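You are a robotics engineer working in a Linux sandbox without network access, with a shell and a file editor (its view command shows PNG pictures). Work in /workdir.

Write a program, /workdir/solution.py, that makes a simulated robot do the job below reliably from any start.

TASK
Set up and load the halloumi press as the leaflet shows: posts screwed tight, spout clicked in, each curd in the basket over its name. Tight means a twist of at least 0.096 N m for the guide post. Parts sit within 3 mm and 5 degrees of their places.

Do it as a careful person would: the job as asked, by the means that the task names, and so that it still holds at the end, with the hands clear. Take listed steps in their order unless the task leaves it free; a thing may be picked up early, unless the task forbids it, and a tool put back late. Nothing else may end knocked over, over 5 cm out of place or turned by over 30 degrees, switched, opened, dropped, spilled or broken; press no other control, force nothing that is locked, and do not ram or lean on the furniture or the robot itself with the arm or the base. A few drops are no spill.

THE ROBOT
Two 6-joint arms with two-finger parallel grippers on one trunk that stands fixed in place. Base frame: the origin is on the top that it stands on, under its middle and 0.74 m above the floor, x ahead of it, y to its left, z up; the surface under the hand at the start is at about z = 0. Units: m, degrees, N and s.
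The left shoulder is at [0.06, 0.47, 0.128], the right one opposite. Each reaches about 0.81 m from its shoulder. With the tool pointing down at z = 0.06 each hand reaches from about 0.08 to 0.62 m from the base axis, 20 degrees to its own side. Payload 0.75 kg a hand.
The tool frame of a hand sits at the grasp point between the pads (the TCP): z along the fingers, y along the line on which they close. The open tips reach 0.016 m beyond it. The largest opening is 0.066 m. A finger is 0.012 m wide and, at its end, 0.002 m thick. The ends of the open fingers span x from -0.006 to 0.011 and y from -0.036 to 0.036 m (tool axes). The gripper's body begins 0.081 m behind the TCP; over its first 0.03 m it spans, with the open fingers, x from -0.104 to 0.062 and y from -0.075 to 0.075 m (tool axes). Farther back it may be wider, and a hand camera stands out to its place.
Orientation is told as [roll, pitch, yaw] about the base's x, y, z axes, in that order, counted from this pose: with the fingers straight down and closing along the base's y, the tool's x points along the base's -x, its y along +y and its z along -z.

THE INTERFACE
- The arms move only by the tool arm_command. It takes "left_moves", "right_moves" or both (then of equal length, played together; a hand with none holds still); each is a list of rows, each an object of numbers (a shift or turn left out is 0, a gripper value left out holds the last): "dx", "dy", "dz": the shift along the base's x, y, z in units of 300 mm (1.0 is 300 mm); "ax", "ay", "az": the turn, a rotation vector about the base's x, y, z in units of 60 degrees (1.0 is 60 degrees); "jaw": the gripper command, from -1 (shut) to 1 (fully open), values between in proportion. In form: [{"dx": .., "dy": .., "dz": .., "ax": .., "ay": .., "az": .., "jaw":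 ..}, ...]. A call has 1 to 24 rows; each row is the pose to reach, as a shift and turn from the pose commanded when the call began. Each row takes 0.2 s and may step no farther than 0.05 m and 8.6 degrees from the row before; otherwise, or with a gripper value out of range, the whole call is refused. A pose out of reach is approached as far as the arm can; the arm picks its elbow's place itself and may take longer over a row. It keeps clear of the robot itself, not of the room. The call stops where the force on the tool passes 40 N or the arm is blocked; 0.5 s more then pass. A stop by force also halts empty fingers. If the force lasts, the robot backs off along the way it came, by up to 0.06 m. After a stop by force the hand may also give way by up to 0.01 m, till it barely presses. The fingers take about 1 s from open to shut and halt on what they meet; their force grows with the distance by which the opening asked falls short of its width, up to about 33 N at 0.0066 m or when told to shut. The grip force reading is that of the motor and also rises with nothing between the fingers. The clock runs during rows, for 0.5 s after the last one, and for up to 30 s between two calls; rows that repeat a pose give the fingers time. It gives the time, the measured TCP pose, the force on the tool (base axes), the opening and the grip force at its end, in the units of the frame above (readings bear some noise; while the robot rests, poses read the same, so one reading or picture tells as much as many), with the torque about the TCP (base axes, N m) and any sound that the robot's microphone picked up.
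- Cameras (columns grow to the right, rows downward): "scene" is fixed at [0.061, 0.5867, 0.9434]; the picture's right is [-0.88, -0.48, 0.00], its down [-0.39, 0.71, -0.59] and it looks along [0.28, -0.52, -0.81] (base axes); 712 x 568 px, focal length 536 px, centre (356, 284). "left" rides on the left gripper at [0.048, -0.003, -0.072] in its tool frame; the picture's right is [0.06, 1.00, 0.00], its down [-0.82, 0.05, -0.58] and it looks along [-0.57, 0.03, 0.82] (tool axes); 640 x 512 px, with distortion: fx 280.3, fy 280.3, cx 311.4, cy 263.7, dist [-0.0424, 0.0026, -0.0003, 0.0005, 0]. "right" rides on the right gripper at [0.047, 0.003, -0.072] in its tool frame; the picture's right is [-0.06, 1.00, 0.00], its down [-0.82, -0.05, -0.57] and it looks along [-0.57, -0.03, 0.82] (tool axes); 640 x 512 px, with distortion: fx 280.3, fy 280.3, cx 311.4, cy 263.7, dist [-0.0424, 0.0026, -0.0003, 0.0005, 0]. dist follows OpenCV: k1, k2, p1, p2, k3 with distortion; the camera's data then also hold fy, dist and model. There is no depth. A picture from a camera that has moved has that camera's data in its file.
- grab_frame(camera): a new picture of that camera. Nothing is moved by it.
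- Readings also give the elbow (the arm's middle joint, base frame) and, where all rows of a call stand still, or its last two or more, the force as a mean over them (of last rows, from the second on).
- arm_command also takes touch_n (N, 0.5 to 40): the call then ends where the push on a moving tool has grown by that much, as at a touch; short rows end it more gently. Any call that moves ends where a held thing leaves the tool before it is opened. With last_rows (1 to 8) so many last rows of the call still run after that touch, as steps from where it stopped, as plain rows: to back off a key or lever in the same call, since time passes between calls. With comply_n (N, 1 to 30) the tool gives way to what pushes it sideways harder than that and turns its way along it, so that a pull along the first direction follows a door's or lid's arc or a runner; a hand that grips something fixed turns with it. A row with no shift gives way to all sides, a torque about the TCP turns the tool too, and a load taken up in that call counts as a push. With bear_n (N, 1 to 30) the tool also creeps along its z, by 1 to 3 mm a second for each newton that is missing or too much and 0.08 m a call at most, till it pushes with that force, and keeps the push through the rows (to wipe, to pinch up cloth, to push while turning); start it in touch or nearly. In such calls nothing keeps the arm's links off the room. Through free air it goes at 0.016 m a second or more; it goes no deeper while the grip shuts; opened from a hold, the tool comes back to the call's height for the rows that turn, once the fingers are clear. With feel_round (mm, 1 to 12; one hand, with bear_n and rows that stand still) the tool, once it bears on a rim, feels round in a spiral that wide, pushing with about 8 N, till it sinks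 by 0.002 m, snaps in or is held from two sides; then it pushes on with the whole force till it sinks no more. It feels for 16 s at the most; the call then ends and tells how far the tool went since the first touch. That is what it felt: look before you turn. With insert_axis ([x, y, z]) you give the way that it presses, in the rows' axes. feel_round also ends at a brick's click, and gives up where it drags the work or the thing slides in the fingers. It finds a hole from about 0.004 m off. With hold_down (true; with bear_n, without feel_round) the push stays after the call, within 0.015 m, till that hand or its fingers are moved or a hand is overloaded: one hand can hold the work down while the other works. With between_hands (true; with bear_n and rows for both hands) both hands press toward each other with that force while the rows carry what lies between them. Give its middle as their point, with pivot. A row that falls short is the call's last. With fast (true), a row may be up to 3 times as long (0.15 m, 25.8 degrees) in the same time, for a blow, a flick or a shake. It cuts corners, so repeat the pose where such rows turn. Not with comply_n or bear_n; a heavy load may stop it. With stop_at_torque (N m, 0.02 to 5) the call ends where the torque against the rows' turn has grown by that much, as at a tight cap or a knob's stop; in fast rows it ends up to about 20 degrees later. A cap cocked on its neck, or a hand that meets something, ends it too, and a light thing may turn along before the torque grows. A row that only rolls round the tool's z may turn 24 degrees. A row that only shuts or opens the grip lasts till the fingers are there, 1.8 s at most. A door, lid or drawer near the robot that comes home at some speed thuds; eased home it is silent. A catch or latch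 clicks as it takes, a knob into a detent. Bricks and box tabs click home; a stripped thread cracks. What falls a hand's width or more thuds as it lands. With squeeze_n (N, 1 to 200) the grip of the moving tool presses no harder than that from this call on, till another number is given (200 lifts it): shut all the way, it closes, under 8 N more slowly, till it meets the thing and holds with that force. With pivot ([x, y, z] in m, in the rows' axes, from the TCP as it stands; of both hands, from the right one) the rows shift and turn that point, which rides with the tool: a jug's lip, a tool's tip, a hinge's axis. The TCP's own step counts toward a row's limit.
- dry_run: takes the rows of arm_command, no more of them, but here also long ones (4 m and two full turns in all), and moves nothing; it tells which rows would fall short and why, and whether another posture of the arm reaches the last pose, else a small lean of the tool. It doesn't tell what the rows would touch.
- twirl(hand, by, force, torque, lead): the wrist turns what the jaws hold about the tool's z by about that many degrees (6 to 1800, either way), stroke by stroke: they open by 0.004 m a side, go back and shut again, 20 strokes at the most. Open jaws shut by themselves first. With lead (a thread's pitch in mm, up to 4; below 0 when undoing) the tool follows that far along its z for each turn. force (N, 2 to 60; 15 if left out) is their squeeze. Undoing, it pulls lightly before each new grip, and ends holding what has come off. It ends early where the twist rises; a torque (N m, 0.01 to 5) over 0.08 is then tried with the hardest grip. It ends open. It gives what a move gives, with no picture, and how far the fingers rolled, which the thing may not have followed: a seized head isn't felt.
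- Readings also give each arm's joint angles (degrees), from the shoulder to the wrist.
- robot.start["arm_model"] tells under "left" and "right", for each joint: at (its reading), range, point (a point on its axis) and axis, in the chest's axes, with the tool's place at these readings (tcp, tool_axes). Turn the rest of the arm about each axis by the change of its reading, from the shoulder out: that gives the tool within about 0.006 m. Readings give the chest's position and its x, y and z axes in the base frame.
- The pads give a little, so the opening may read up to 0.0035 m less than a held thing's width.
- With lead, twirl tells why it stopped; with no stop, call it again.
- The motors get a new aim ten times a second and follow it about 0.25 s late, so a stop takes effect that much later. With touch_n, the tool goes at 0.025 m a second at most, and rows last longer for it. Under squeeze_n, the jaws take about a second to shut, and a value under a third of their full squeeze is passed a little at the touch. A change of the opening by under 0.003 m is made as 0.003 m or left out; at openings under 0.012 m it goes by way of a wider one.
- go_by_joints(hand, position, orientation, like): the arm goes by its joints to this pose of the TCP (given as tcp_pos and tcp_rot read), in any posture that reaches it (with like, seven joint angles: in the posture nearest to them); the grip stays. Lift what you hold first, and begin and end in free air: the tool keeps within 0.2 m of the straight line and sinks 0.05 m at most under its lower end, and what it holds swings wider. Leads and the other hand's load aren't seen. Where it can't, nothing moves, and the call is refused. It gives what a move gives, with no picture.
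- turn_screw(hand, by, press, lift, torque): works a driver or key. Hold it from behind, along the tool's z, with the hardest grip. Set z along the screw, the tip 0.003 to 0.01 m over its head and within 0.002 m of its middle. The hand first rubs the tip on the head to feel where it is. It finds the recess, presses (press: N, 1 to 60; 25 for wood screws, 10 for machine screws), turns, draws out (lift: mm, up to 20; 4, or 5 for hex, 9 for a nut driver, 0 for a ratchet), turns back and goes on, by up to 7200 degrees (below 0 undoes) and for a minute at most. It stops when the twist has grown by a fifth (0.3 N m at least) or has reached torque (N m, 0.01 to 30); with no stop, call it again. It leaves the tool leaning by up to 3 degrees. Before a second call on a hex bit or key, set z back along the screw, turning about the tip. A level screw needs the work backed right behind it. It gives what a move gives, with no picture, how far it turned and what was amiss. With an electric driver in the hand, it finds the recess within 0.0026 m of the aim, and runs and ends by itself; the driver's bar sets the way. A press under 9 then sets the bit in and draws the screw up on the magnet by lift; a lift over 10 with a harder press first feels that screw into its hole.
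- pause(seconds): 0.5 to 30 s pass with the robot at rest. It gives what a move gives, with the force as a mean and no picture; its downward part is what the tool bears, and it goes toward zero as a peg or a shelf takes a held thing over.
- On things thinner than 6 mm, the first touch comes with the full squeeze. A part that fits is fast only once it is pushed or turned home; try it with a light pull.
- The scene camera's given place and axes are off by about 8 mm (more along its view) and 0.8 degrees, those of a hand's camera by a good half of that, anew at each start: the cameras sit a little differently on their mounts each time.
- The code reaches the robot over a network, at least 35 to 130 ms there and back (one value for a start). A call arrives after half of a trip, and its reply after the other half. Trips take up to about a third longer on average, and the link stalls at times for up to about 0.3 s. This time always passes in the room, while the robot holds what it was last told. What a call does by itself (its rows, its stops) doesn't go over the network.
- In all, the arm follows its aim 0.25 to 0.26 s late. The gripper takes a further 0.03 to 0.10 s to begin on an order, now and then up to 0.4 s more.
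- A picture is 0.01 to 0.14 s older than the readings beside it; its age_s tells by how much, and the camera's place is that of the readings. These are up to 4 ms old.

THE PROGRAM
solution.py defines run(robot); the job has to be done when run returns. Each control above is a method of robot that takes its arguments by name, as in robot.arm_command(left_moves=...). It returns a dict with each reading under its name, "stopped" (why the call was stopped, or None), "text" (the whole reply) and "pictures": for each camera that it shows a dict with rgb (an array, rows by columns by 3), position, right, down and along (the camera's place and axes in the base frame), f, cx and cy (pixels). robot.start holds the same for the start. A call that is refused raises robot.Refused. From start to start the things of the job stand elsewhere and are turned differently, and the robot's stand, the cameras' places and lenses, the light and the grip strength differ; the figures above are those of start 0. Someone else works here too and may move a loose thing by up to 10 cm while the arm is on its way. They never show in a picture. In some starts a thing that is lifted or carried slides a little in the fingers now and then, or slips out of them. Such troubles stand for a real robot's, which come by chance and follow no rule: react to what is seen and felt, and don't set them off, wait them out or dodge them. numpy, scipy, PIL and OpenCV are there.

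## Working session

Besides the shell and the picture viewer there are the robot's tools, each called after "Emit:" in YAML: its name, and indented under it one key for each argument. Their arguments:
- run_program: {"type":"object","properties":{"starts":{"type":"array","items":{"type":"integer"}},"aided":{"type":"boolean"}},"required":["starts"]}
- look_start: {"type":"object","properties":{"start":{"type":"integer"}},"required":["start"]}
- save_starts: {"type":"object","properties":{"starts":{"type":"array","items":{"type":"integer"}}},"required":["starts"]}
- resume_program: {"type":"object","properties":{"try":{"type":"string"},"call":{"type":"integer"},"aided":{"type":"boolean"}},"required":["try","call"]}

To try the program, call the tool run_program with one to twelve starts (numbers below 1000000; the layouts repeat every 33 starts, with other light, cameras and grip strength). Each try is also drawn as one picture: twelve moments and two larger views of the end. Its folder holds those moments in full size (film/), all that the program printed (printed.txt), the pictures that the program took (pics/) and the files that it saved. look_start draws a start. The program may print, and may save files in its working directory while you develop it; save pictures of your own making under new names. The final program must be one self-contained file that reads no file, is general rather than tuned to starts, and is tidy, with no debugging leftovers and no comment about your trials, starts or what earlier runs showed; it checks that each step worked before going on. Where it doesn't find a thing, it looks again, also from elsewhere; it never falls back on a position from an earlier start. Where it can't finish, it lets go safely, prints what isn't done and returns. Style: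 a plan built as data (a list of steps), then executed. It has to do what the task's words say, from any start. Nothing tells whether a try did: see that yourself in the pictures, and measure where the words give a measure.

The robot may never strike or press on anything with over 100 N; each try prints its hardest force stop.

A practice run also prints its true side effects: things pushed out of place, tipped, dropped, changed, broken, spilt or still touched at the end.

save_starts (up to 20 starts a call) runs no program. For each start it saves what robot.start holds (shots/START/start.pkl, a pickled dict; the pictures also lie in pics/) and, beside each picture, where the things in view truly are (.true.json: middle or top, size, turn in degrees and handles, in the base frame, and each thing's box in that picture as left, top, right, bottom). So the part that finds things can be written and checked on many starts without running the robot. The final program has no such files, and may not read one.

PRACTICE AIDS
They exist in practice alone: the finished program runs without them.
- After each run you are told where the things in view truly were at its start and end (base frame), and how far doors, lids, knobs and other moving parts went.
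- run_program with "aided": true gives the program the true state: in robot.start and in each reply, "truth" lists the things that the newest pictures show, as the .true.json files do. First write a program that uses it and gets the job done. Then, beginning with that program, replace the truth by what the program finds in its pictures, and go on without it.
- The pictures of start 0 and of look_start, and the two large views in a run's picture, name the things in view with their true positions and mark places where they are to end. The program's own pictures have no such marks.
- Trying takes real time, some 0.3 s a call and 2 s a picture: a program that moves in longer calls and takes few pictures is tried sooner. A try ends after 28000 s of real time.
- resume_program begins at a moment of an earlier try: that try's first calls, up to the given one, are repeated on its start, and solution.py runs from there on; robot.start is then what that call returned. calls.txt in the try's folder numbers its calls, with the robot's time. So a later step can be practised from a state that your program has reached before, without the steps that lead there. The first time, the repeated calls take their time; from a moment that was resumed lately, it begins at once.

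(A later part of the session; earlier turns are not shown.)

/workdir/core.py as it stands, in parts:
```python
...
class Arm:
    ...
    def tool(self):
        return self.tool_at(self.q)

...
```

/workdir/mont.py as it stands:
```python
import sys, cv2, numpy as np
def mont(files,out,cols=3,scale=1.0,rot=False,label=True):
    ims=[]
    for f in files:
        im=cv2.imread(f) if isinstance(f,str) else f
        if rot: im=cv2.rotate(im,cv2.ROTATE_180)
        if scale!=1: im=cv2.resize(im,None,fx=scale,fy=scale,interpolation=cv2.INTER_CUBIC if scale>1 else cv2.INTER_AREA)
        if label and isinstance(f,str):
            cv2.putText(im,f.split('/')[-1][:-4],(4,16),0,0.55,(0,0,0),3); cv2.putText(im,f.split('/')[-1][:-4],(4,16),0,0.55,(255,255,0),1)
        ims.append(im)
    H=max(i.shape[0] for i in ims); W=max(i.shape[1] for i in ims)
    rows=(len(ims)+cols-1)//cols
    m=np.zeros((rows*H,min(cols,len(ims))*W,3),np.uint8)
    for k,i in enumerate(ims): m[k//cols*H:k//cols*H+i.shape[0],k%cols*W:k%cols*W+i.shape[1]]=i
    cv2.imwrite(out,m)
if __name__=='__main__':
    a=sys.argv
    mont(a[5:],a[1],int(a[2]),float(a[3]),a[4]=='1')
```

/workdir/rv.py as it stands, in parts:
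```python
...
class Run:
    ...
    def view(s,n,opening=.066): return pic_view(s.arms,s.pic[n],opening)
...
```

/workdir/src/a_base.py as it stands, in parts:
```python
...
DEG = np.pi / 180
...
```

View /tmp/m.jpg

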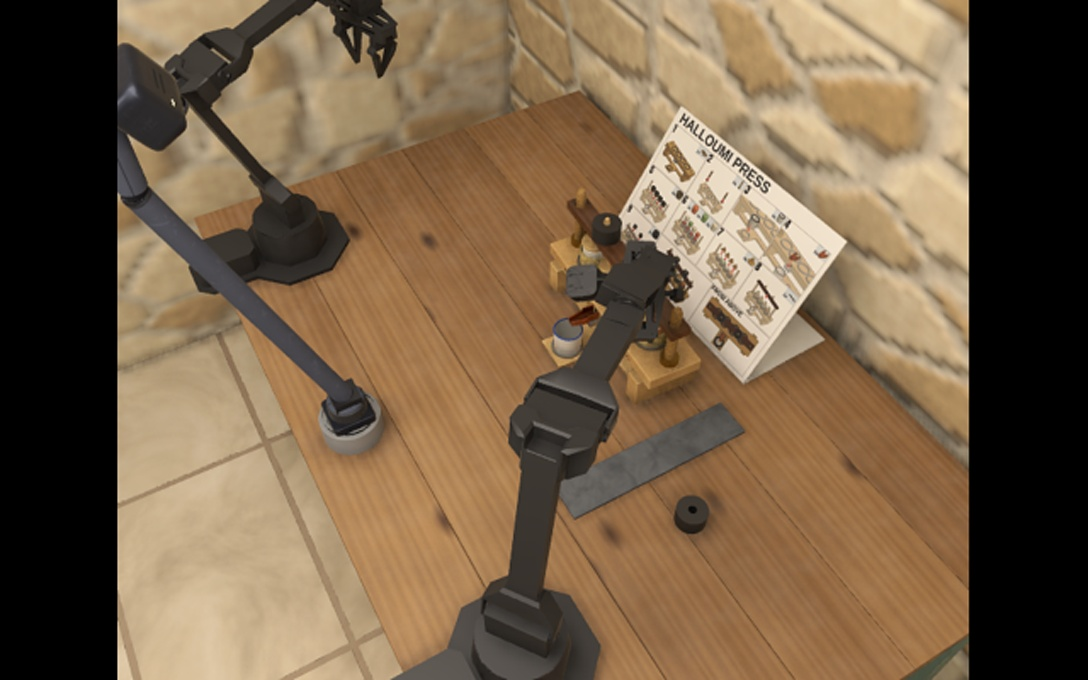

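```bash
cd /workdir && for s in 5 3; do sed -n '/=== STEP 12/,/=== STEP 16/p' runs/028_start$s/log.txt | grep -v 'merit\|SAVED\|check board\|locate_board\|free_hands\|check foll' | cut -c1-175 | head -75; done
```

```text
[897] === STEP 12 follower friction [0.35, 0.27, 0.27, 0.04, 0.11, 0.04] [0.24, 0.27, 0.24, 0.07, 0.24, 0.08]
[897] follower  [245.3  75.6  15. ] left tilt 16/16 pinch [ 0.  0. 23.] cost 5.2 -> [447.3 104.3 133.7] final
[905]     sight follower found 0.89 moved [-1.3  0.7 -2.2 -0.  -0.  -0. ]
[908]     settle [-0.8  0.7 -0.4] -> [-0.3 -0.7  0.6 -0.3 -0.1  0.3] in 2
[909]     sight follower found 0.88 moved [ 0.   0.1  0.1 -0.  -0.   0. ]
[911]     settle [ 0.8  0.3 -1.7] -> [ 0.2  0.2 -0.5  0.1  0.2  0.1] in 1
[912]     grip w 16.8 f 17.7 F [-1.7  2.3  0.3] M [-0.08, -0.07, 0.03]
[914]     fit_in_hand follower found 0.90 moved [ 0.1  0.4 -0.5  0.2 -0.2  0.1]
[918]     fit_in_hand follower found 0.90 moved [ 0.4 -0.2 -0.1  0.2 -0.1  0.1]
[918]     aim board found 0.84 moved [-0.5  0.4  0.5 -0.1  0.   0.1]
[925]     settle [-0.7  1.6 -9.7] -> [-0.2  0.1  1.2 -0.2  0.  -0. ] in 7
[926]     lower to 0: -0.1 lateral [ 1.3 -1.2] z [0.1] rot [-0.6 -0.6  0.1] w 16.8 f 18.2 F [-2.9  1.6 -2. ] M [-0.01, -0.06, 0.02]
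[928]     settle [ 1.3 -1.2  0.6] -> [ 0.3 -0.1 -1.3 -0.3 -0.3 -0. ] in 2
[941]     PLACE follower [-0.4 -0.2  0.2 -0.  -0.1  0. ] board [440.3   5.3] -4.34
[941] === STEP 13 follower friction [0.36, 0.31, 0.26, 0.06, 0.05, 0.0] [0.25, 0.25, 0.18, 0.09, 0.24, 0.05]
[941] follower  [629.1 311.   15. ] left tilt 24/24 pinch [-0.  0. 23.] cost 5.0 -> [442.8  38.2 133.7] final
[947]     sight follower found 0.89 moved [-0.7 -0.6  0.9  0.  -0.   0. ]
[949]     settle [-1.   0.6 -1.3] -> [-0.2  0.5 -0.9  0.1  0.2  0.1] in 1
[950]     sight follower found 0.84 moved [ 0.4 -0.   0.2  0.  -0.  -0. ]
[952]     settle [ 1.6 -1.   0.3] -> [-0.4 -0.9 -0.1 -0.2  0.2  0.1] in 1
[953]     grip w 16.8 f 17.7 F [4.2 0.2 0.2] M [-0.07, 0.0, -0.06]
[955]     fit_in_hand follower found 0.75 moved [-0.4  0.7 -0.1 -0.4  0.2  0.2]
[959]     fit_in_hand follower found 0.79 moved [-0.1 -0.   0.  -0.1  0.1  0.1]
[959]     aim board found 0.81 moved [ 0.   0.7  0.5 -0.   0.  -0.3]
[960]     settle [ -0.2   1.2 -10.1] -> [0.  0.2 0.3 0.1 0.  0.1] in 1
[961]     lower to 0: -0.2 lateral [ 0.5 -0.8] z [1.] rot [-0.5 -0.4  0.1] w 16.8 f 18.3 F [ 1.   0.1 -2.2] M [-0.04, -0.03, -0.04]
[965]     settle [ 0.5 -0.8  0.7] -> [ 0.3 -0.5  0.  -0.4 -0.3  0. ] in 4
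[979]     PLACE follower [-1.4  1.5  0.1  0.  -0.1 -0. ] board [439.5   5.4] -4.58
[979] TROUBLE step 13 the follower doesn't sit in its place
[1008]     PLACE follower [-1.2  1.4 -0.   0.1 -0.2 -0. ] board [439.5   5.3] -4.58
[1008] === STEP 14 follower friction [0.37, 0.26, 0.22, 0.08, 0.19, 0.0] [0.32, 0.21, 0.11, 0.09, 0.2, 0.02]
[1008] follower  [ 76.5 103.7  15. ] right tilt 24/24 pinch [ 0. -0. 23.] cost 5.3 -> [436.9 -27.6 133.7] final
[1012]     sight follower found 0.94 moved [-1.1  0.6 -1.3  0.  -0.  -0. ]
[1014]     settle [-0.6 -1.4 -0.7] -> [-0.1  0.6  1.   0.3 -0.1 -0. ] in 1
[1015]     sight follower found 0.82 moved [ 0.1  0.2  0.5 -0.  -0.  -0. ]
[1017]     settle [-0.5 -0.6 -1.5] -> [ 0.   0.5 -0.1  0.1 -0.2 -0. ] in 1
[1018]     grip w 16.8 f 17.9 F [ 0.7  6.7 -0.4] M [-0.08, 0.0, 0.02]
[1020]     fit_in_hand follower found 0.79 moved [-0.7  0.7 -0.1  0.3  0.1 -0.1]
[1024]     fit_in_hand follower found 0.76 moved [ 0.2 -0.4  0.2  0.2  1.  -0. ]
[1024]     aim board found 0.83 moved [ 0.   0.8  0.5 -0.  -0.   0. ]
[1025]     settle [ 0.2  1.  -9.9] -> [-0.2  0.1  0.5  0.  -0.   0.1] in 1
[1028]     lower to 0: 0.5 lateral [-0.4 -0.1  0.5  0.2  0.2  0.7] z [-1.7 -1.2 -2.5] rot [ 0.4 -0.3 -0. ] w 16.8 f 17.7 F [ 0.  -0.1 -0.1] M [-0.04, 0.08, -0.06]
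[1035]     settle [0.2 0.7 0.5] -> [ 0.4  0.1 -0.   0.2 -0.3 -0.1] in 7
[1046]     PLACE follower [-1.3 -1.6  0.4 -0.  -0.  -0. ] board [440.   5.] -4.53
[1046] TROUBLE step 14 the follower doesn't sit in its place
[1072]     PLACE follower [-1.  -1.5  0.2  0.  -0.2  0. ] board [439.2   5. ] -4.54
[1072] === STEP 15 follower friction [0.36, 0.19, 0.19, 0.08, 0.19, 0.0] [0.25, 0.28, 0.21, 0.05, 0.07, 0.0]
[1072] follower  [234.  236.6  15. ] left tilt 40/40 pinch [ 0. -0. 23.] cost 7.2 -> [431.4 -93.7 133.7] final
[1078]     sight follower found 0.83 moved [ 0.5  1.  -0.3 -0.  -0.  -0. ]
[1079]     settle [-0.4  0.3 -0.1] -> [-0.4  0.3 -0.1  0.1  0.1 -0. ] in 0
[1080]     sight follower found 0.87 moved [ 0.1  0.3  0.2 -0.  -0.   0. ]
[1082]     settle [ 0.5 -1.2 -0.6] -> [ 0.  -0.7 -0.4  0.2  0.1 -0.2] in 1
[1083]     grip w 16.6 f 18.5 F [ 0.6 -1.4  0.2] M [-0.01, 0.07, -0.06]
[1085]     fit_in_hand follower found 0.79 moved [-1.   0.7  0.5 -0.   0.7  0. ]
[1090]     fit_in_hand follower found 0.86 moved [ 0.3 -0.3  0.2  0.4  0.4 -0.3]
[1090]     aim board found 0.76 moved [0.5 0.6 0.5 0.  0.  0. ]
[1097]     settle [  2.    1.1 -11.6] -> [ 1.1 -0.8  1.5 -0.6 -0.3  0.2] in 7
[1100]     lower to 0: -0.2 lateral [-1.1  0.9 -0.9  1.2 -1.1  0.8] z [-3.6 -3.2 -3.8] rot [0.3 0.5 0.1] w 16.6 f 17.7 F [-2.3  3.9  0.4] M [-0.03, -0.17, -0.04]
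[1102]     settle [-1.1  0.8  0.7] -> [ 0.2 -0.  -0.1  0.1 -0.  -0. ] in 2
[1115]     PLACE follower [-0.6  1.9  0.2 -0.1 -0.2  0. ] board [440.2   5.1] -4.50
[1115] TROUBLE step 15 the follower doesn't sit in its place
[1143]     PLACE follower [-0.6  1.8  0.5 -0.1 -0.2 -0. ] board [440.1   4.6] -4.51
[1143] === STEP 16 beam friction [0.37, 0.26, 0.33, 0.06, 0.06, 0.02] [0.3, 0.3, 0.18, 0.07, 0.0, 0.01]
[867] === STEP 12 follower friction [0.28, 0.32, 0.13, 0.09, 0.04, 0.03] [0.27, 0.25, 0.03, 0.05, 0.0, 0.04]
[867] follower  [537.8 334.2  15. ] left tilt 48/48 pinch [ 0.  0. 23.] cost 8.7 -> [470.1  -4.  133.7] final
[874]     sight follower found 0.91 moved [ 0.  -3.7 -1.6  0.   0.   0. ]
[876]     settle [-1.3 -1.2 -0.4] -> [ 0.2  0.3 -1.2  0.7  0.2  0.3] in 1
[877]     sight follower found 0.88 moved [-0.1  0.1  0.5  0.   0.  -0. ]
[879]     settle [-0.8  0.3 -1.3] -> [ 0.2 -0.1  0.5 -0.2 -0.1  0.4] in 1
[880]     grip w 16.6 f 19.1 F [-1.2  0.   0. ] M [0.03, -0.11, 0.11]
[882]     fit_in_hand follower found 0.77 moved [-0.7  0.5 -0.7  0.   0.4 -0. ]
[888]     fit_in_hand follower found 0.81 moved [ 0.2 -0.2  0.1  0.2  0.5 -0.3]
[888]     aim board found 0.88 moved [ 2.4  0.7 -0.   0.1 -0.  -0.3]
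[894]     settle [  3.9   0.1 -10.5] -> [-0.1 -0.4  0.4  0.1  0.  -0.2] in 6
[895]     lower to 0: 0.4 lateral [-0.   0.8] z [0.3] rot [ 0.1 -0.3  0.1] w 16.6 f 19.4 F [ 1.7 -2.5  0.5] M [-0.04, 0.04, -0.15]
[897]     settle [-0.   0.8  0.5] -> [ 0.1 -0.4  1.  -0.3 -0.2  0. ] in 2
[914]     PLACE follower [-1.1  0.4 -0.2  0.1  0.2 -0. ] board [ 466.  -103.5] -2.64
[914] === STEP 13 follower friction [0.22, 0.37, 0.16, 0.01, 0.0, 0.0] [0.24, 0.23, 0.19, 0.09, 0.02, 0.04]
[914] follower  [433.8 285.6  15. ] left tilt 40/40 pinch [ 0.  0. 23.] cost 7.6 -> [467.5 -70.5 133.7] final
[922]     sight follower found 0.96 moved [-2.2 -3.1 -1.6  0.  -0.  -0. ]
[923]     settle [0.1 0.1 0.9] -> [ 0.1  0.1  0.9  0.  -0.   0.1] in 0
[924]     sight follower found 0.90 moved [-0.2  0.1  0.6  0.  -0.  -0. ]
[926]     settle [-0.7 -0.2 -2.6] -> [ 0.8 -0.3  0.2 -0.  -0.5  0.2] in 1
[927]     grip w 16.6 f 19.3 F [ 2.6 -0.2  0.5] M [-0.01, 0.05, -0.12]
[929]     fit_in_hand follower found 0.83 moved [-0.   0.7 -0.8  0.   0.5 -0. ]
[933]     fit_in_hand follower found 0.79 moved [-0.   0.   0.1  0.1  0.7 -0.1]
[933]     aim board found 0.86 moved [ 0.7  0.5  0.1 -0.   0.  -0.2]
[940]     settle [  0.3   1.2 -10.7] -> [ 0.4 -0.6 -0.5  0.3  0.4 -0.3] in 7
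[943]     lower to 0: -0.3 lateral [ 0.1 -1.4  0.4 -0.2  0.  -1.1] z [-0.6 -3.  -1.7] rot [-0.4  0.3 -0.2] w 16.6 f 19.9 F [-4.7  6.9 -2.2] M [-0.11, -0.06, -0.04]
[945]     settle [ 0.  -1.1  0.8] -> [-0.1 -0.3  0.9  0.1  0.2 -0.3] in 2
[957]     PLACE follower [-2.3  2.  -0.2  0.1 -0.1  0. ] board [ 465.2 -103.8] -2.88
[957] TROUBLE step 13 the follower doesn't sit in its place
[966] follower  [465.  -68.6 148.5] right tilt 24/24 pinch [-0. -0. 23.] cost 4.9 -> [467.2 -70.7 133.7] final
[971]     sight follower found 0.86 moved [ 0.3  1.2 -0.8 -0.   0.  -0. ]
[975]     settle [0.8 0.1 1.4] -> [-0.4 -0.4 -0.4 -0.1  0.   0.2] in 3
[976]     sight follower found 0.83 moved [ 0.1 -0.1 -0.1 -0.   0.   0. ]
[979]     settle [-0.9 -0.1 -3. ] -> [-0.2  0.6 -0.1  0.1 -0.2 -0. ] in 2
[980]     grip w 16.6 f 19.3 F [-3.6 -2.8  0.5] M [0.06, -0.06, 0.0]
[982]     fit_in_hand follower found 0.75 moved [-1.3  0.6  0.7 -0.3  2.6  0.1]
[985]     fit_in_hand follower found 0.77 moved [ 0.4  0.1 -0.2  0.   2.  -0. ]
[985]     aim board found 0.74 moved [-0.8  0.7  0.2  0.   0.  -0.1]
[988]     settle [-1.7  2.7 -8.7] -> [ 0.2 -0.3 -0.9  0.1  0.1  0.3] in 3
[991]     lower to 0: 0.3 lateral [ 0.4  0.1  0.4 -0.6 -0.2 -0.5] z [-0.6 -1.1 -2.3] rot [ 0.4 -0.2  0.3] w 16.6 f 19.1 F [0.8 0.9 0.7] M [-0.06, 0.08, -0.07]
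[991]     settle [-0.2 -0.5  0.5] -> [-0.2 -0.5  0.5  0.4 -0.2  0.3] in 0
[1001]     PLACE follower [-1.2 -0.6  0.1 -0.1  0.1 -0. ] board [ 465.3 -103.8] -2.90
[1001] === STEP 14 follower friction [0.23, 0.38, 0.17, 0.01, 0.01, 0.06] [0.26, 0.29, 0.2, 0.04, 0.05, 0.04]
[1001] follower  [436.  154.9  15. ] left tilt 56/56 pinch [-0. -0. 23.] cost 11.9 -> [ 463.7 -136.8  133.7] final
[1007]     sight follower found 0.94 moved [-1.6 -3.4 -0.3  0.   0.  -0. ]
[1009]     settle [ 0.5 -1.1  1.4] -> [-0.3  0.1 -0.2  0.3  0.  -0. ] in 1
[1010]     sight follower found 0.91 moved [ 0.2 -0.1  0.6  0.  -0.   0. ]
[1012]     settle [-1.6  0.8 -2.2] -> [-0.5 -0.3 -0.5  0.2 -0.1  0.1] in 1
[1013]     grip w 16.6 f 18.8 F [-0.6  0.2  0.2] M [-0.04, 0.0, 0.01]
[1015]     fit_in_hand follower found 0.84 moved [-0.1  0.7 -0.  -0.1  0.2  0.1]
[1019]     fit_in_hand follower found 0.85 moved [-0.2  0.  -0.4  0.1  0.3 -0.1]
[1019]     aim board found 0.88 moved [ 1.3  0.2  0.1 -0.  -0.   0.1]
[1026]     settle [ 2.2  0.3 -9.6] -> [ 1.1 -1.   0.5 -0.4 -0.2  0. ] in 7
[1027]     lower to 0: 0.2 lateral [-0.5  0.1] z [0.3] rot [-0.3 -0.  -0.1] w 16.6 f 19.3 F [ 7.3 -7.1  1.1] M [0.06, 0.08, -0.12]
[1027]     settle [-0.5  0.1  0.5] -> [-0.5  0.1  0.5 -0.3 -0.  -0.1] in 0
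[1040]     PLACE follower [ 0.2  2.  -0.2  0.   0.1 -0. ] board [ 465.1 -103. ] -3.01
[1040] TROUBLE step 14 the follower doesn't sit in its place
[1057]     PLACE follower [ 0.2  1.8  0.  -0.1 -0.1  0. ] board [ 464.9 -103.6] -3.05
[1057] === STEP 15 follower friction [0.27, 0.36, 0.22, 0.0, 0.04, 0.06] [0.21, 0.25, 0.35, 0.04, 0.17, 0.0]
[1057] follower  [326.2 305.6  15. ] left tilt 0/0 pinch [ 0.  0. 23.] cost 8.6 -> [285.  -5.   0.] 
[1063]     sight follower found 0.96 moved [-0.3 -0.2 -0.8  0.  -0.   0. ]
[1064]     settle [-0.7 -0.3  0.4] -> [-0.7 -0.3  0.4  0.  -0.1  0.1] in 0
[1065]     sight follower found 0.91 moved [0.3 0.2 0.  0.  0.  0. ]
[1067]     settle [ 0.3 -0.6 -1.9] -> [-0.7 -0.  -0.1 -0.2  0.1 -0.1] in 1
[1068]     grip w 16.6 f 17.9 F [ 2.5 -1.   0.1] M [-0.05, -0.1, -0.02]
[1070]     fit_in_hand follower found 0.86 moved [ 0.3  0.3 -0.   0.1 -0.  -0. ]
[1074]     fit_in_hand follower found 0.87 moved [ 0.4 -0.  -0.1  0.2 -0.2 -0. ]
[1081]     settle [ 0.3  0.5 -9. ] -> [-0.1 -0.8 -0.7 -0.8 -0.4  0. ] in 7
[1083]     lower to 0: 0.0 lateral [ 0.4 -0.3  0.1  0.4] z [-0.4 -0. ] rot [ 0.2 -0.  -0.2] w 16.6 f 18.1 F [-1.2  4.1 -1.8] M [-0.1, -0.05, 0.0]
[1086] follower  [284.9  -5.4  15. ] right tilt 0/0 pinch [ 0.  0. 23.] cost 4.4 -> [ 459.6 -202.4  133.7] final
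[1094]     sight follower found 0.89 moved [ 0.4  0.1  0.2  0.   0.  -0. ]
[1096]     settle [ 0.6  0.7 -0.1] -> [ 0.   0.6 -0.3  0.1  0.4  0.2] in 1
[1097]     sight follower found 0.89 moved [-0.  -0.3  0.2 -0.   0.   0. ]
[1099]     settle [-0.2 -0.8 -3. ] -> [-0.1  0.2 -1.   0.3 -0.1 -0.1] in 1
[1100]     grip w 16.6 f 19.2 F [ 1.1  0.4 -0.2] M [-0.06, 0.08, -0.03]
```

```bash
cd /workdir && ls runs/028_start3/ov | grep -E '^09[2-5]' | tr '\n' ' '; python3 mont.py /tmp/m.jpg 3 1 0 runs/028_start3/ov/0924_follower_sight.jpg runs/028_start3/ov/0933_follower_fit_in_hand.jpg runs/028_start3/ov/0933_board_aim.jpg runs/028_start3/ov/0957_follower_check_0.jpg runs/028_start3/ov/0957_follower_check_1.jpg runs/028_start3/ov/0985_follower_fit_in_hand.jpg
```

```text
0922_follower_sight.jpg 0924_follower_sight.jpg 0929_follower_fit_in_hand.jpg 0933_board_aim.jpg 0933_follower_fit_in_hand.jpg 0957_board_check_0.jpg 0957_board_check_1.jpg 0957_board_checkr.jpg 0957_follower_check_0.jpg 0957_follower_check_1.jpg 
```

View /tmp/m.jpg

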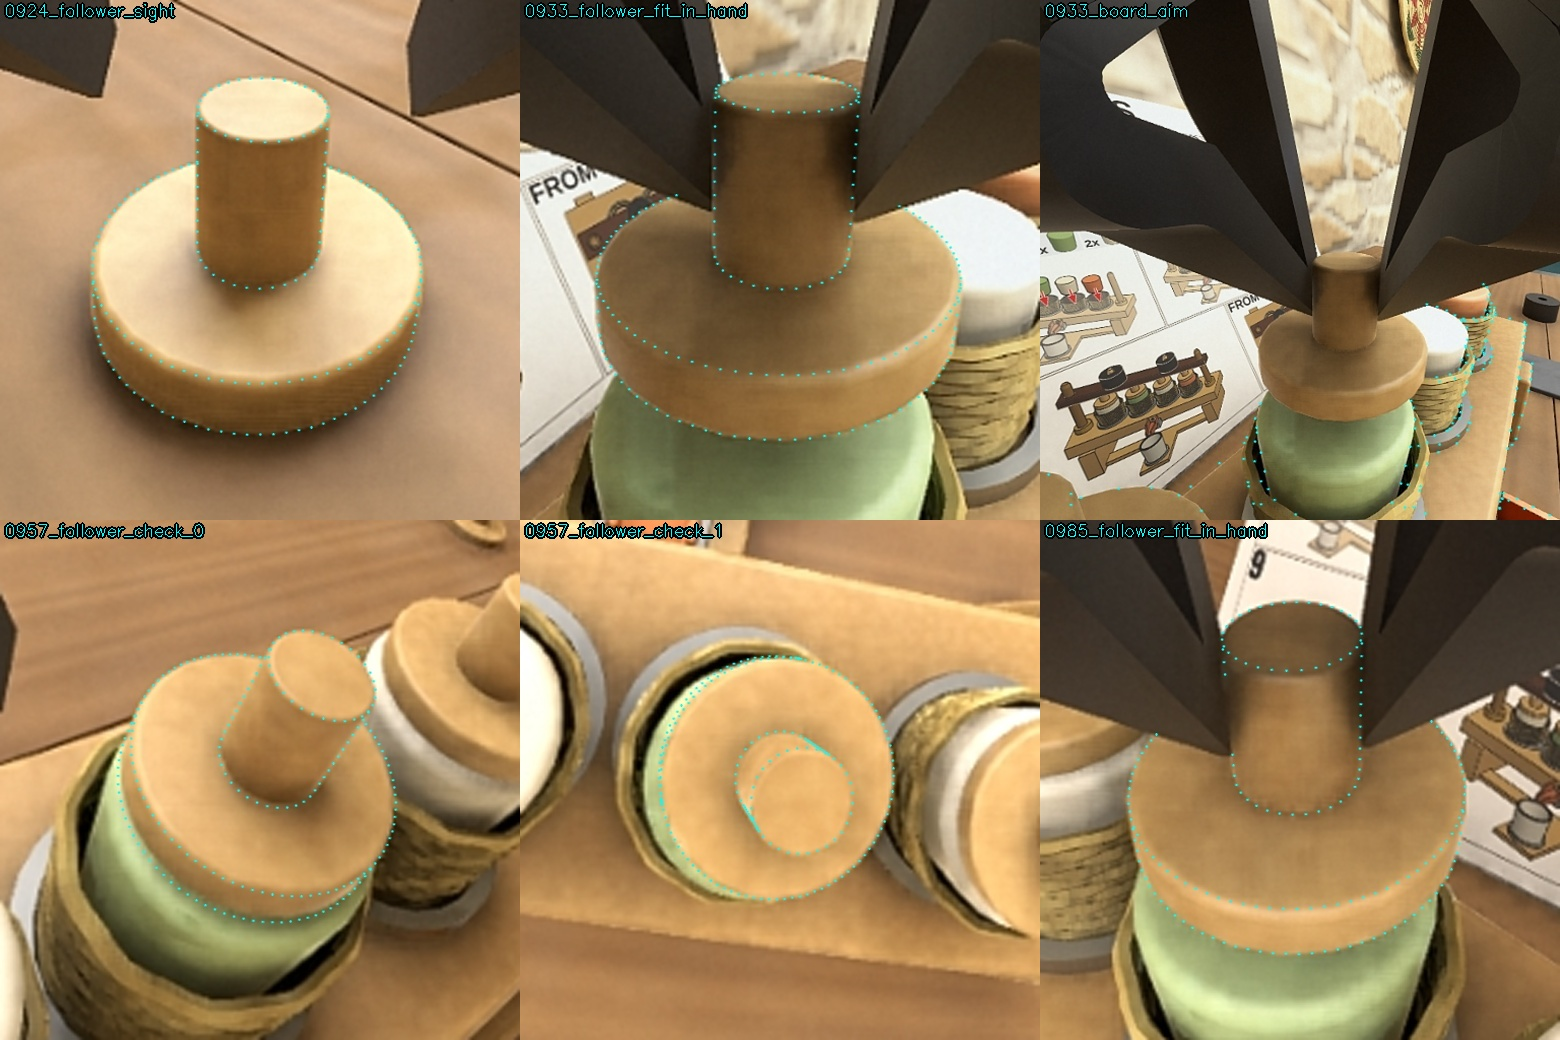

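```bash
cd /workdir && ls runs/028_start2/ov | grep -E '^1[56]' | tr '\n' ' '; python3 mont.py /tmp/m.jpg 4 0.75 0 runs/028_start2/ov/1567_board_check_*.jpg runs/028_start2/ov/1578_*.jpg runs/028_start2/ov/1597_*.jpg runs/028_start2/ov/1625_*.jpg; ctx(){ grep -v 'merit\|SAVED' runs/028_start$1/log.txt | grep -B$3 -A$4 "^\[$2\] TROUBLE" | cut -c1-220; echo ----------; }; echo; ctx 21 993 22 14; ctx 21 1069 8 16; cat rv.py
```

```text
1514_board_check_0.jpg 1514_board_check_1.jpg 1514_board_checkr.jpg 1514_weight_check_0.jpg 1514_weight_check_1.jpg 1526_board_locate_board_0.jpg 1526_board_locate_board_1.jpg 1529_weight_sight.jpg 1532_weight_sight.jpg 1537_weight_fit_in_hand.jpg 1540_board_aim.jpg 1540_weight_fit_in_hand.jpg 1567_board_check_0.jpg 1567_board_check_1.jpg 1567_board_checkr.jpg 1567_weight_check_0.jpg 1567_weight_check_1.jpg 1578_board_locate_board_0.jpg 1578_board_locate_board_1.jpg 1597_board_locate_board_0.jpg 1597_board_locate_board_1.jpg 1608_board_locate_board_0.jpg 1608_board_locate_board_1.jpg 1625_board_locate_board_0.jpg 1625_board_locate_board_1.jpg 1636_board_locate_board_0.jpg 1636_board_locate_board_1.jpg 1653_board_locate_board_0.jpg 1653_board_locate_board_1.jpg 1663_board_locate_board_0.jpg 1663_board_locate_board_1.jpg 1679_board_locate_board_0.jpg 1679_board_locate_board_1.jpg 1689_board_locate_board_0.jpg 1689_board_locate_board_1.jpg 
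[926] basket  [720.9 294.3  17.9] left tilt 40/40 pinch [ 0.  0. 32.] cost 14.9 -> [135. 115.   0.] 
[933]     sight basket found 0.98 moved [-1.3 -0.7  0.7 -0.  -0.   0. ]
[934]     settle [-0.   0.  -0.9] -> [-0.   0.  -0.9  0.1  0.  -0.1] in 0
[935]     sight basket found 0.95 moved [-0.  -0.  -0.2 -0.  -0.  -0. ]
[937]     settle [-1.2 -1.3 -3.3] -> [ 0.8 -0.3  0.3 -0.1 -0.6  0.2] in 1
[938]     grip w 55.4 f 9.8 F [ 1.3 -1.  -1. ] M [0.02, 0.03, -0.03]
[940]     fit_in_hand basket found 0.92 moved [-0.1 -0.4  1.   0.1 -0.4 -0.1]
[947]     fit_in_hand basket found 0.99 moved [-0.5 -0.  -0.5 -0.   1.9  0. ]
[953]     settle [ -1.2  -0.7 -11. ] -> [ 0.2  0.3 -0.8  0.2 -0.2 -0.1] in 6
[955]     lower to 0: 0.3 lateral [-0.  -0.2 -0.1 -0.5] z [ 0.4 -0.3] rot [-0.3 -0.3  0. ] w 55.4 f 9.8 F [ 0.9  0.5 -0.7] M [-0.05, 0.11, -0.06]
[958] basket  [135.2 115.4  18.2] right tilt 24/24 pinch [-0. -0. 32.] cost 8.6 -> [ 491.3 -135.7   86. ] final
[965]     sight basket found 0.92 moved [-0.   1.9 -1.1 -0.  -0.   0. ]
[967]     settle [-0.7  1.6  0.4] -> [ 0.5 -0.4  0.  -0.2 -0.2 -0.1] in 1
[968]     sight basket found 0.88 moved [-0.2  0.2 -0.4 -0.  -0.   0. ]
[970]     settle [-0.8  0.5  0.8] -> [-0.5  0.2  0.5  0.1 -0.   0.1] in 1
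[971]     grip w 54.8 f 9.9 F [-0.2 -0.6  0.3] M [-0.03, 0.05, 0.05]
[973]     fit_in_hand basket found 0.82 moved [-0.7  0.9  0.4 -0.2 -0.2  0.1]
[978]     fit_in_hand basket found 0.88 moved [ 0.6 -0.4 -0.1  0.2 -0.1 -0.1]
[978]     aim board found 0.70 moved [-0.4  1.6  1.4  0.   0.  -0.3]
[981]     settle [ 0.3  2.8 -9. ] -> [-0.1 -0.1 -0.5  0.3 -0.3  0.2] in 3
[985]     lower to 0: 0.3 lateral [-0.1 -0.4 -0.1 -0.5  0.2 -0.9 -0.6 -0.5] z [-3.2  0.4 -2.  -2.3] rot [ 0.  -0.1  0.3] w 54.8 f 9.8 F [-0.4 -1.6 -0.3] M [-0.04, 0.02, -0.12]
[991]     settle [-0.6 -0.5  0.5] -> [ 0.2  0.2  0.1  0.5 -0.5  0.5] in 6
[993] TROUBLE step 7 the right arm has no straight way there
[993]   -- free_hands
[993]   -- locate_board
[1008]     locate_board board found 0.64 moved [ 0.5 -0.6  0.8 -0.   0.   0. ]
[1008]     locate_board board found 0.64 moved [ 0.1  0.   0.6 -0.   0.  -0. ]
[1008] basket  [ 491.3 -135.   106. ] right tilt 24/24 pinch [ 0. -0. 32.] cost 11.6 -> [ 491.8 -136.5   86. ] final
[1011]     sight basket found 0.95 moved [-1.2  1.1 -1.4 -0.  -0.   0. ]
[1016]     settle [0.6 0.7 2. ] -> [ 0.  -0.1 -0.9 -0.4  0.2 -0.2] in 4
[1017]     sight basket found 0.98 moved [ 0.   0.1  0.1 -0.  -0.   0. ]
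[1025]     settle [-2.8  1.5 -6.4] -> [ 5.9 -4.6  5.8  0.6 -0.8 -0.8] in 7
[1026]     grip w 53.9 f 9.0 F [1.9 1.8 1. ] M [-0.01, -0.08, -0.14]
[1028]     fit_in_hand basket found 0.98 moved [-0.   0.   0.1  0.   0.  -0. ]
[1033]     fit_in_hand basket found 0.99 moved [-0.2 -0.1 -0.3 -0.   0.1 -0. ]
[1033]     aim board found 0.75 moved [-1.7  2.5  0.1  0.   0.  -0.2]
[1035]     settle [  0.9   1.  -11.2] -> [-0.1 -0.1  0.7  0.1  0.2 -0.2] in 2
----------
[1056]     sight curd found 0.98 moved [ 0.2 -1.4  3.1  0.  -0.   0. ]
[1058]     settle [ 1.2 -0.7 -0.2] -> [-0.1  0.  -1.4  0.5  0.5  0.2] in 1
[1059]     sight curd found 0.97 moved [ 0.2  0.  -0.2  0.  -0.   0. ]
[1060]     settle [-0.1 -0.7 -0.8] -> [-0.1 -0.7 -0.8 -0.2 -0.1  0.1] in 0
[1061]     grip w 47.6 f 3.5 F [ 1.5 -0.3  0.3] M [0.03, 0.11, -0.02]
[1063]     fit_in_hand curd found 0.88 moved [ 0.5  0.5  0.4 -0.3 -0.3  0.2]
[1069]     fit_in_hand curd found 0.49 moved [ 3.   0.3 -4.8 -0.2  6.4  0.3]
[1069]     fit_in_hand curd found 0.33 moved [ 1.1  0.4 -0.  -0.1  0.6  0.1]
[1069] TROUBLE step 8 the curd isn't seen in the fingers
[1069]   -- free_hands
[1075]     fit_in_hand curd found 0.52 moved [ 1.   0.1 -3.2 -0.1  9.2  0.1]
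[1075]     fit_in_hand curd found 0.60 moved [ 1.1  0.5 -1.6 -0.4  6.1  0.4]
[1076]     settle [ -1.    3.9 -10.2] -> [-0.2  0.1 -0.6  0.1  0.   0. ] in 1
[1079]     lower to 0: 0.4 lateral [ 0.1 -0.1 -1.3 -0.7 -0.2 -0.6] z [-2.9 -2.2 -2.4] rot [-0.4 -0.4 -0.5] w 47.3 f 2.7 F [-0.9  0.4  0. ] M [0.11, 0.07, 0.01]
[1082]   -- locate_board
[1095]     locate_board board found 0.52 moved [ 0.4  0.2 -0.3 -0.   0.  -0.1]
[1095]     locate_board board found 0.61 moved [ 0.  -1.5  1.1 -0.   0.   0.2]
[1095] curd plain [ 470.7 -407.5   25.3] right tilt 47/48 pinch [-0. -0. 42.] cost 8.2 -> [506.   61.1  89.7] final
[1101]     sight curd found 0.99 moved [-0.8  2.8 -0.3 -0.  -0.  -0. ]
[1102]     settle [0.4 0.2 0.2] -> [ 0.4  0.2  0.2 -0.   0.2 -0.2] in 0
[1103]     sight curd found 0.98 moved [ 0.3 -0.   0.   0.  -0.  -0. ]
[1105]     settle [ 1.4 -0.5 -0.7] -> [-0.   0.1 -0.8  0.5  0.1  0.1] in 1
[1106]     grip w 47.3 f 4.2 F [2.5 0.5 0.1] M [-0.03, -0.07, 0.01]
[1108]     fit_in_hand curd found 0.94 moved [-0.4  0.5 -0.2 -0.1 -1.3  0.1]
[1113]     fit_in_hand curd found 0.88 moved [-0.6  0.7  0.8 -0.1 -0.9  0.2]
----------
from dv import *
import os,re
class Run:
    def __init__(s,name):
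        s.name=name; d=f'/workdir/runs/{name}'
        calls=[int(l.split()[0]) for l in open(d+'/calls.txt') if 'grab_frame' in l]
        pics=sorted([f for f in glob.glob(d+'/pics/*.png') if not os.path.basename(f).startswith('000')],key=lambda f:int(os.path.basename(f).split('_')[0]))
        s.pic=dict(zip(calls,pics)); assert len(calls)==len(pics),(len(calls),len(pics))
        s.states=sorted(int(f[:-4].split('_')[-1]) for f in glob.glob(f'/workdir/state/{name}_*.pkl'))
        s.arms=state(name,s.states[0])[0]; s.log=open(d+'/log.txt').read().split('\n')
    def view(s,n,opening=.066): return pic_view(s.arms,s.pic[n],opening)
    def things(s,n): return state(s.name,max(k for k in s.states if k<=n))[1]
```

View /tmp/m.jpg

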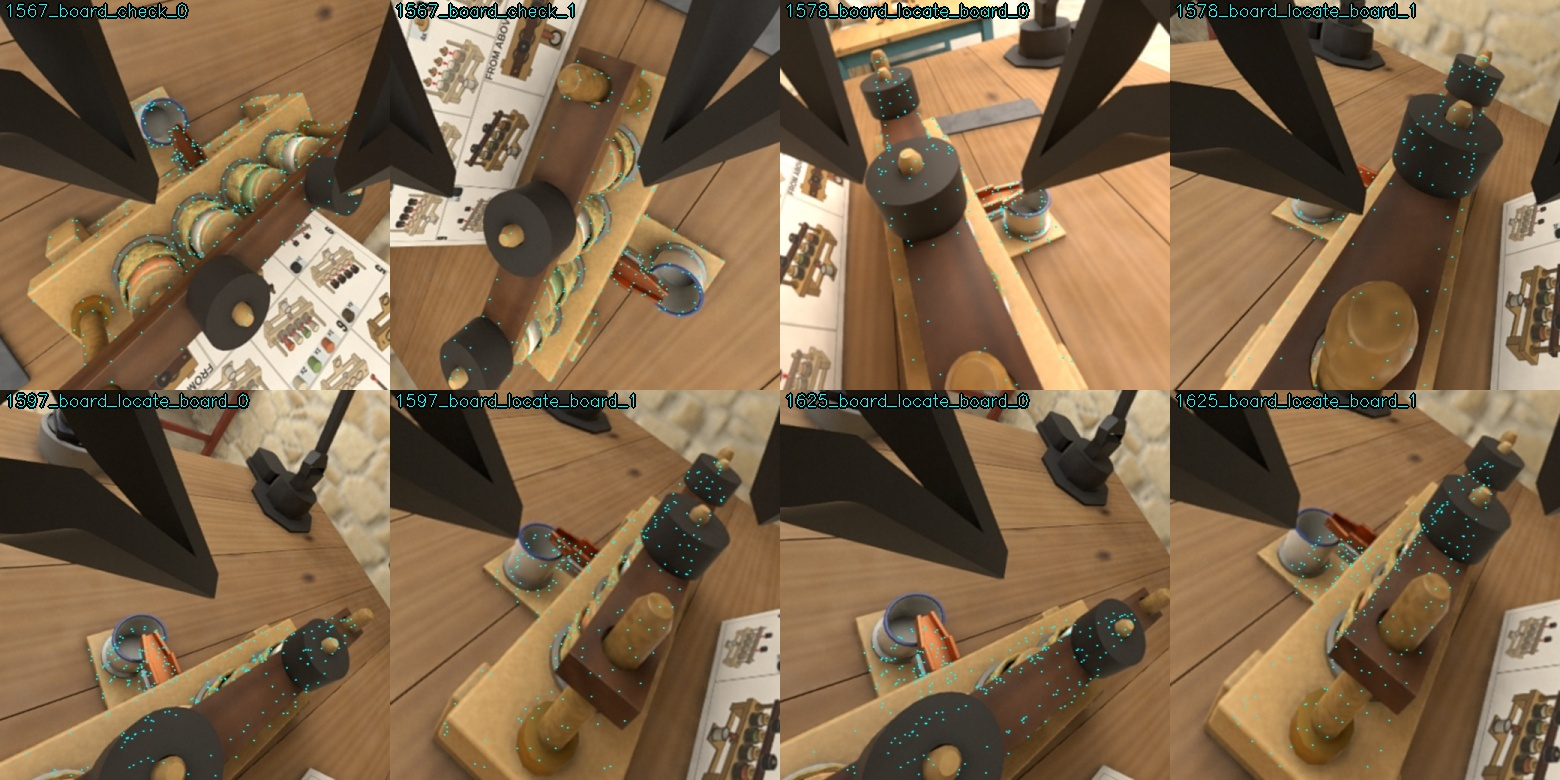

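```bash
cd /workdir && python3 - <<'E'
from rv import *
np.set_printoptions(precision=1,suppress=True)
R=Run('028_start21')
for n in (978,1011,1017,1028,1033):
    v=R.view(n); print(n,v.reading/DEG, v.tool[:3,3]*1e3, v.tool[:3,2], v.tool[:3,1])
E
sed -n '1018,1026p' runs/028_start21/calls.txt | cut -c1-200; python3 mont.py /tmp/m.jpg 3 0.8 0 runs/028_start21/ov/1017_basket_sight.jpg runs/028_start21/ov/1028_basket_fit_in_hand.jpg runs/028_start21/ov/1063_curd_fit_in_hand.jpg runs/028_start21/ov/1069_curd_fit_in_hand.jpg runs/028_start21/ov/1075_curd_fit_in_hand.jpg runs/028_start21/ov/1192_curd_check_0.jpg
```

```text
978 [ 48.8  43.3  43.6 -28.   92.4  92.7] [ 490.  -137.2  142.8] [ 0.3 -0.3 -0.9] [ 0.8  0.7 -0. ]
1011 [  50.6   38.2   45.   -27.7   90.5 -100. ] [ 478.2 -123.4  183.1] [ 0.3 -0.2 -0.9] [-0.6 -0.8  0. ]
1017 [ 50.   37.3  53.5 -27.5  83.2 -97.8] [ 482.  -127.1  146.4] [ 0.3 -0.2 -0.9] [-0.6 -0.8  0. ]
1028 [ 50.9  38.7  54.8 -26.9  82.6 -98.2] [ 473.7 -120.5  125.9] [ 0.3 -0.2 -0.9] [-0.5 -0.8  0. ]
1033 [ 50.2  43.9  44.1 -27.5  91.8 -86.9] [ 480.7 -124.9  133.9] [ 0.3 -0.3 -0.9] [-0.7 -0.7  0. ]
1018 2361.3 s arm_command
1019 2362.9 s arm_command
1020 2364.4 s arm_command
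1021 2366.0 s arm_command
1022 2367.6 s arm_command
1023 2369.2 s arm_command
1024 2370.8 s arm_command
1025 2372.6 s arm_command
1026 2374.5 s arm_command
```

View /tmp/m.jpg

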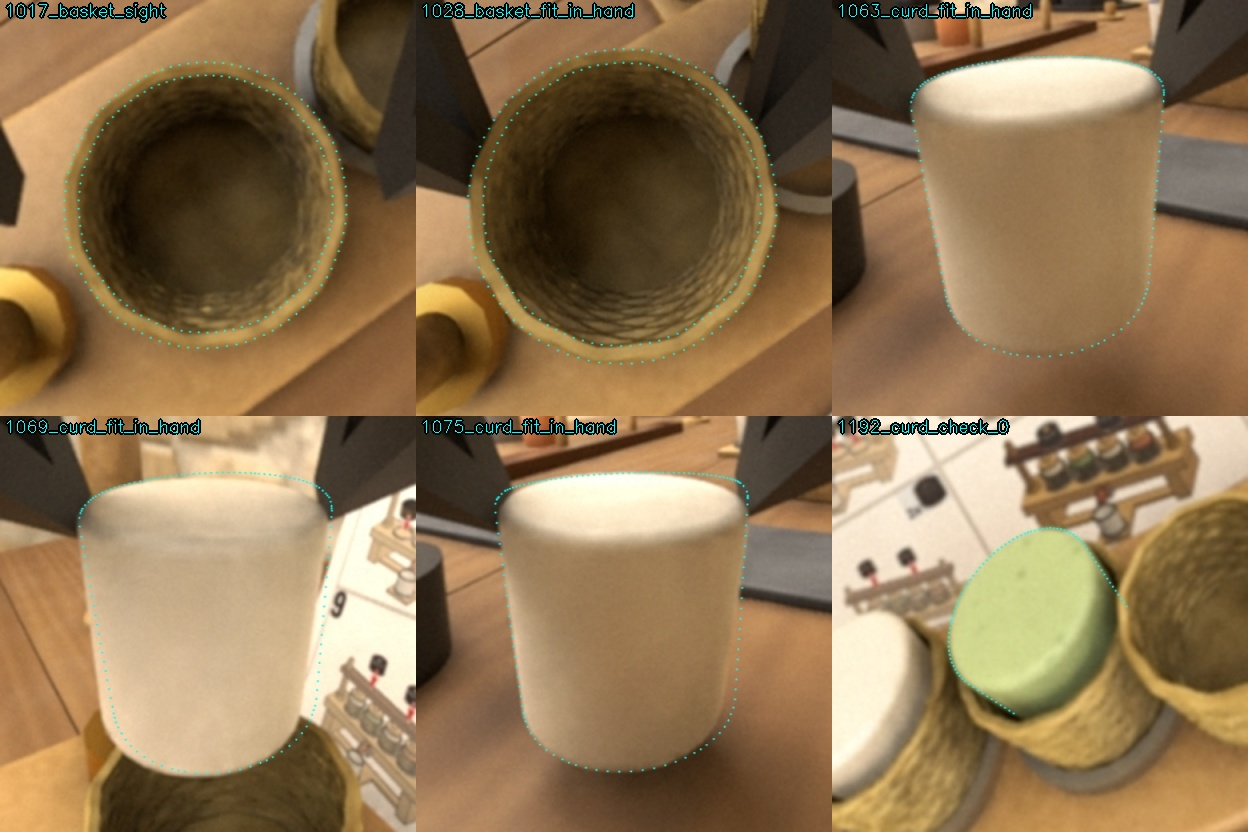

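```bash
cd /workdir && python3 - <<'E'
from rv import *
R=Run('028_start21')
ims=[cv2.rotate(cv2.imread(R.pic[n]),cv2.ROTATE_180) for n in (1017,1028,1033,978)]
cv2.imwrite('/tmp/m.jpg',np.vstack([np.hstack(ims[:2]),np.hstack(ims[2:])]))
E
grep -v merit runs/028_start21/log.txt | sed -n '/^\[1033\]/,/=== STEP 8/p' | cut -c1-200
```

```text
[1033]     fit_in_hand basket found 0.99 moved [-0.2 -0.1 -0.3 -0.   0.1 -0. ]
[1033]     aim board found 0.75 moved [-1.7  2.5  0.1  0.   0.  -0.2]
[1035]     settle [  0.9   1.  -11.2] -> [-0.1 -0.1  0.7  0.1  0.2 -0.2] in 2
[1038]     lower to 0: 0.7 lateral [-1.2 -0.9  0.1 -0.7 -0.5  0.2] z [ 1.  -1.4 -0.7] rot [0.7 0.4 0. ] w 53.6 f 10.0 F [1.7 0.7 0.3] M [-0.14, -0.05, -0.02]
[1038]     settle [-0.5  0.2  0.5] -> [-0.5  0.2  0.5  0.7  0.4  0. ] in 0
[1052]     check board found 0.70 moved [-0.4  1.3  0.5  0.   0.  -0. ]
[1052]     check board found 0.82 moved [ 0.   0.   0.4  0.   0.  -0. ]
[1052]     check board found 0.71 moved [-1.1  0.1  1.1 -0.  -0.  -0.1]
[1052]     check basket found 0.93 moved [ 0.2 -0.9 -0.3 -0.2  0.   0. ]
[1052]     PLACE basket [ 0.3 -0.9 -0.3 -0.2  0.   0. ] board [498.6 -36.3] -4.19
[1052] === STEP 8 curd friction [0.31, 0.25, 0.28, 0.0, 0.16, 0.03] [0.26, 0.35, 0.33, 0.09, 0.2, 0.11]
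```

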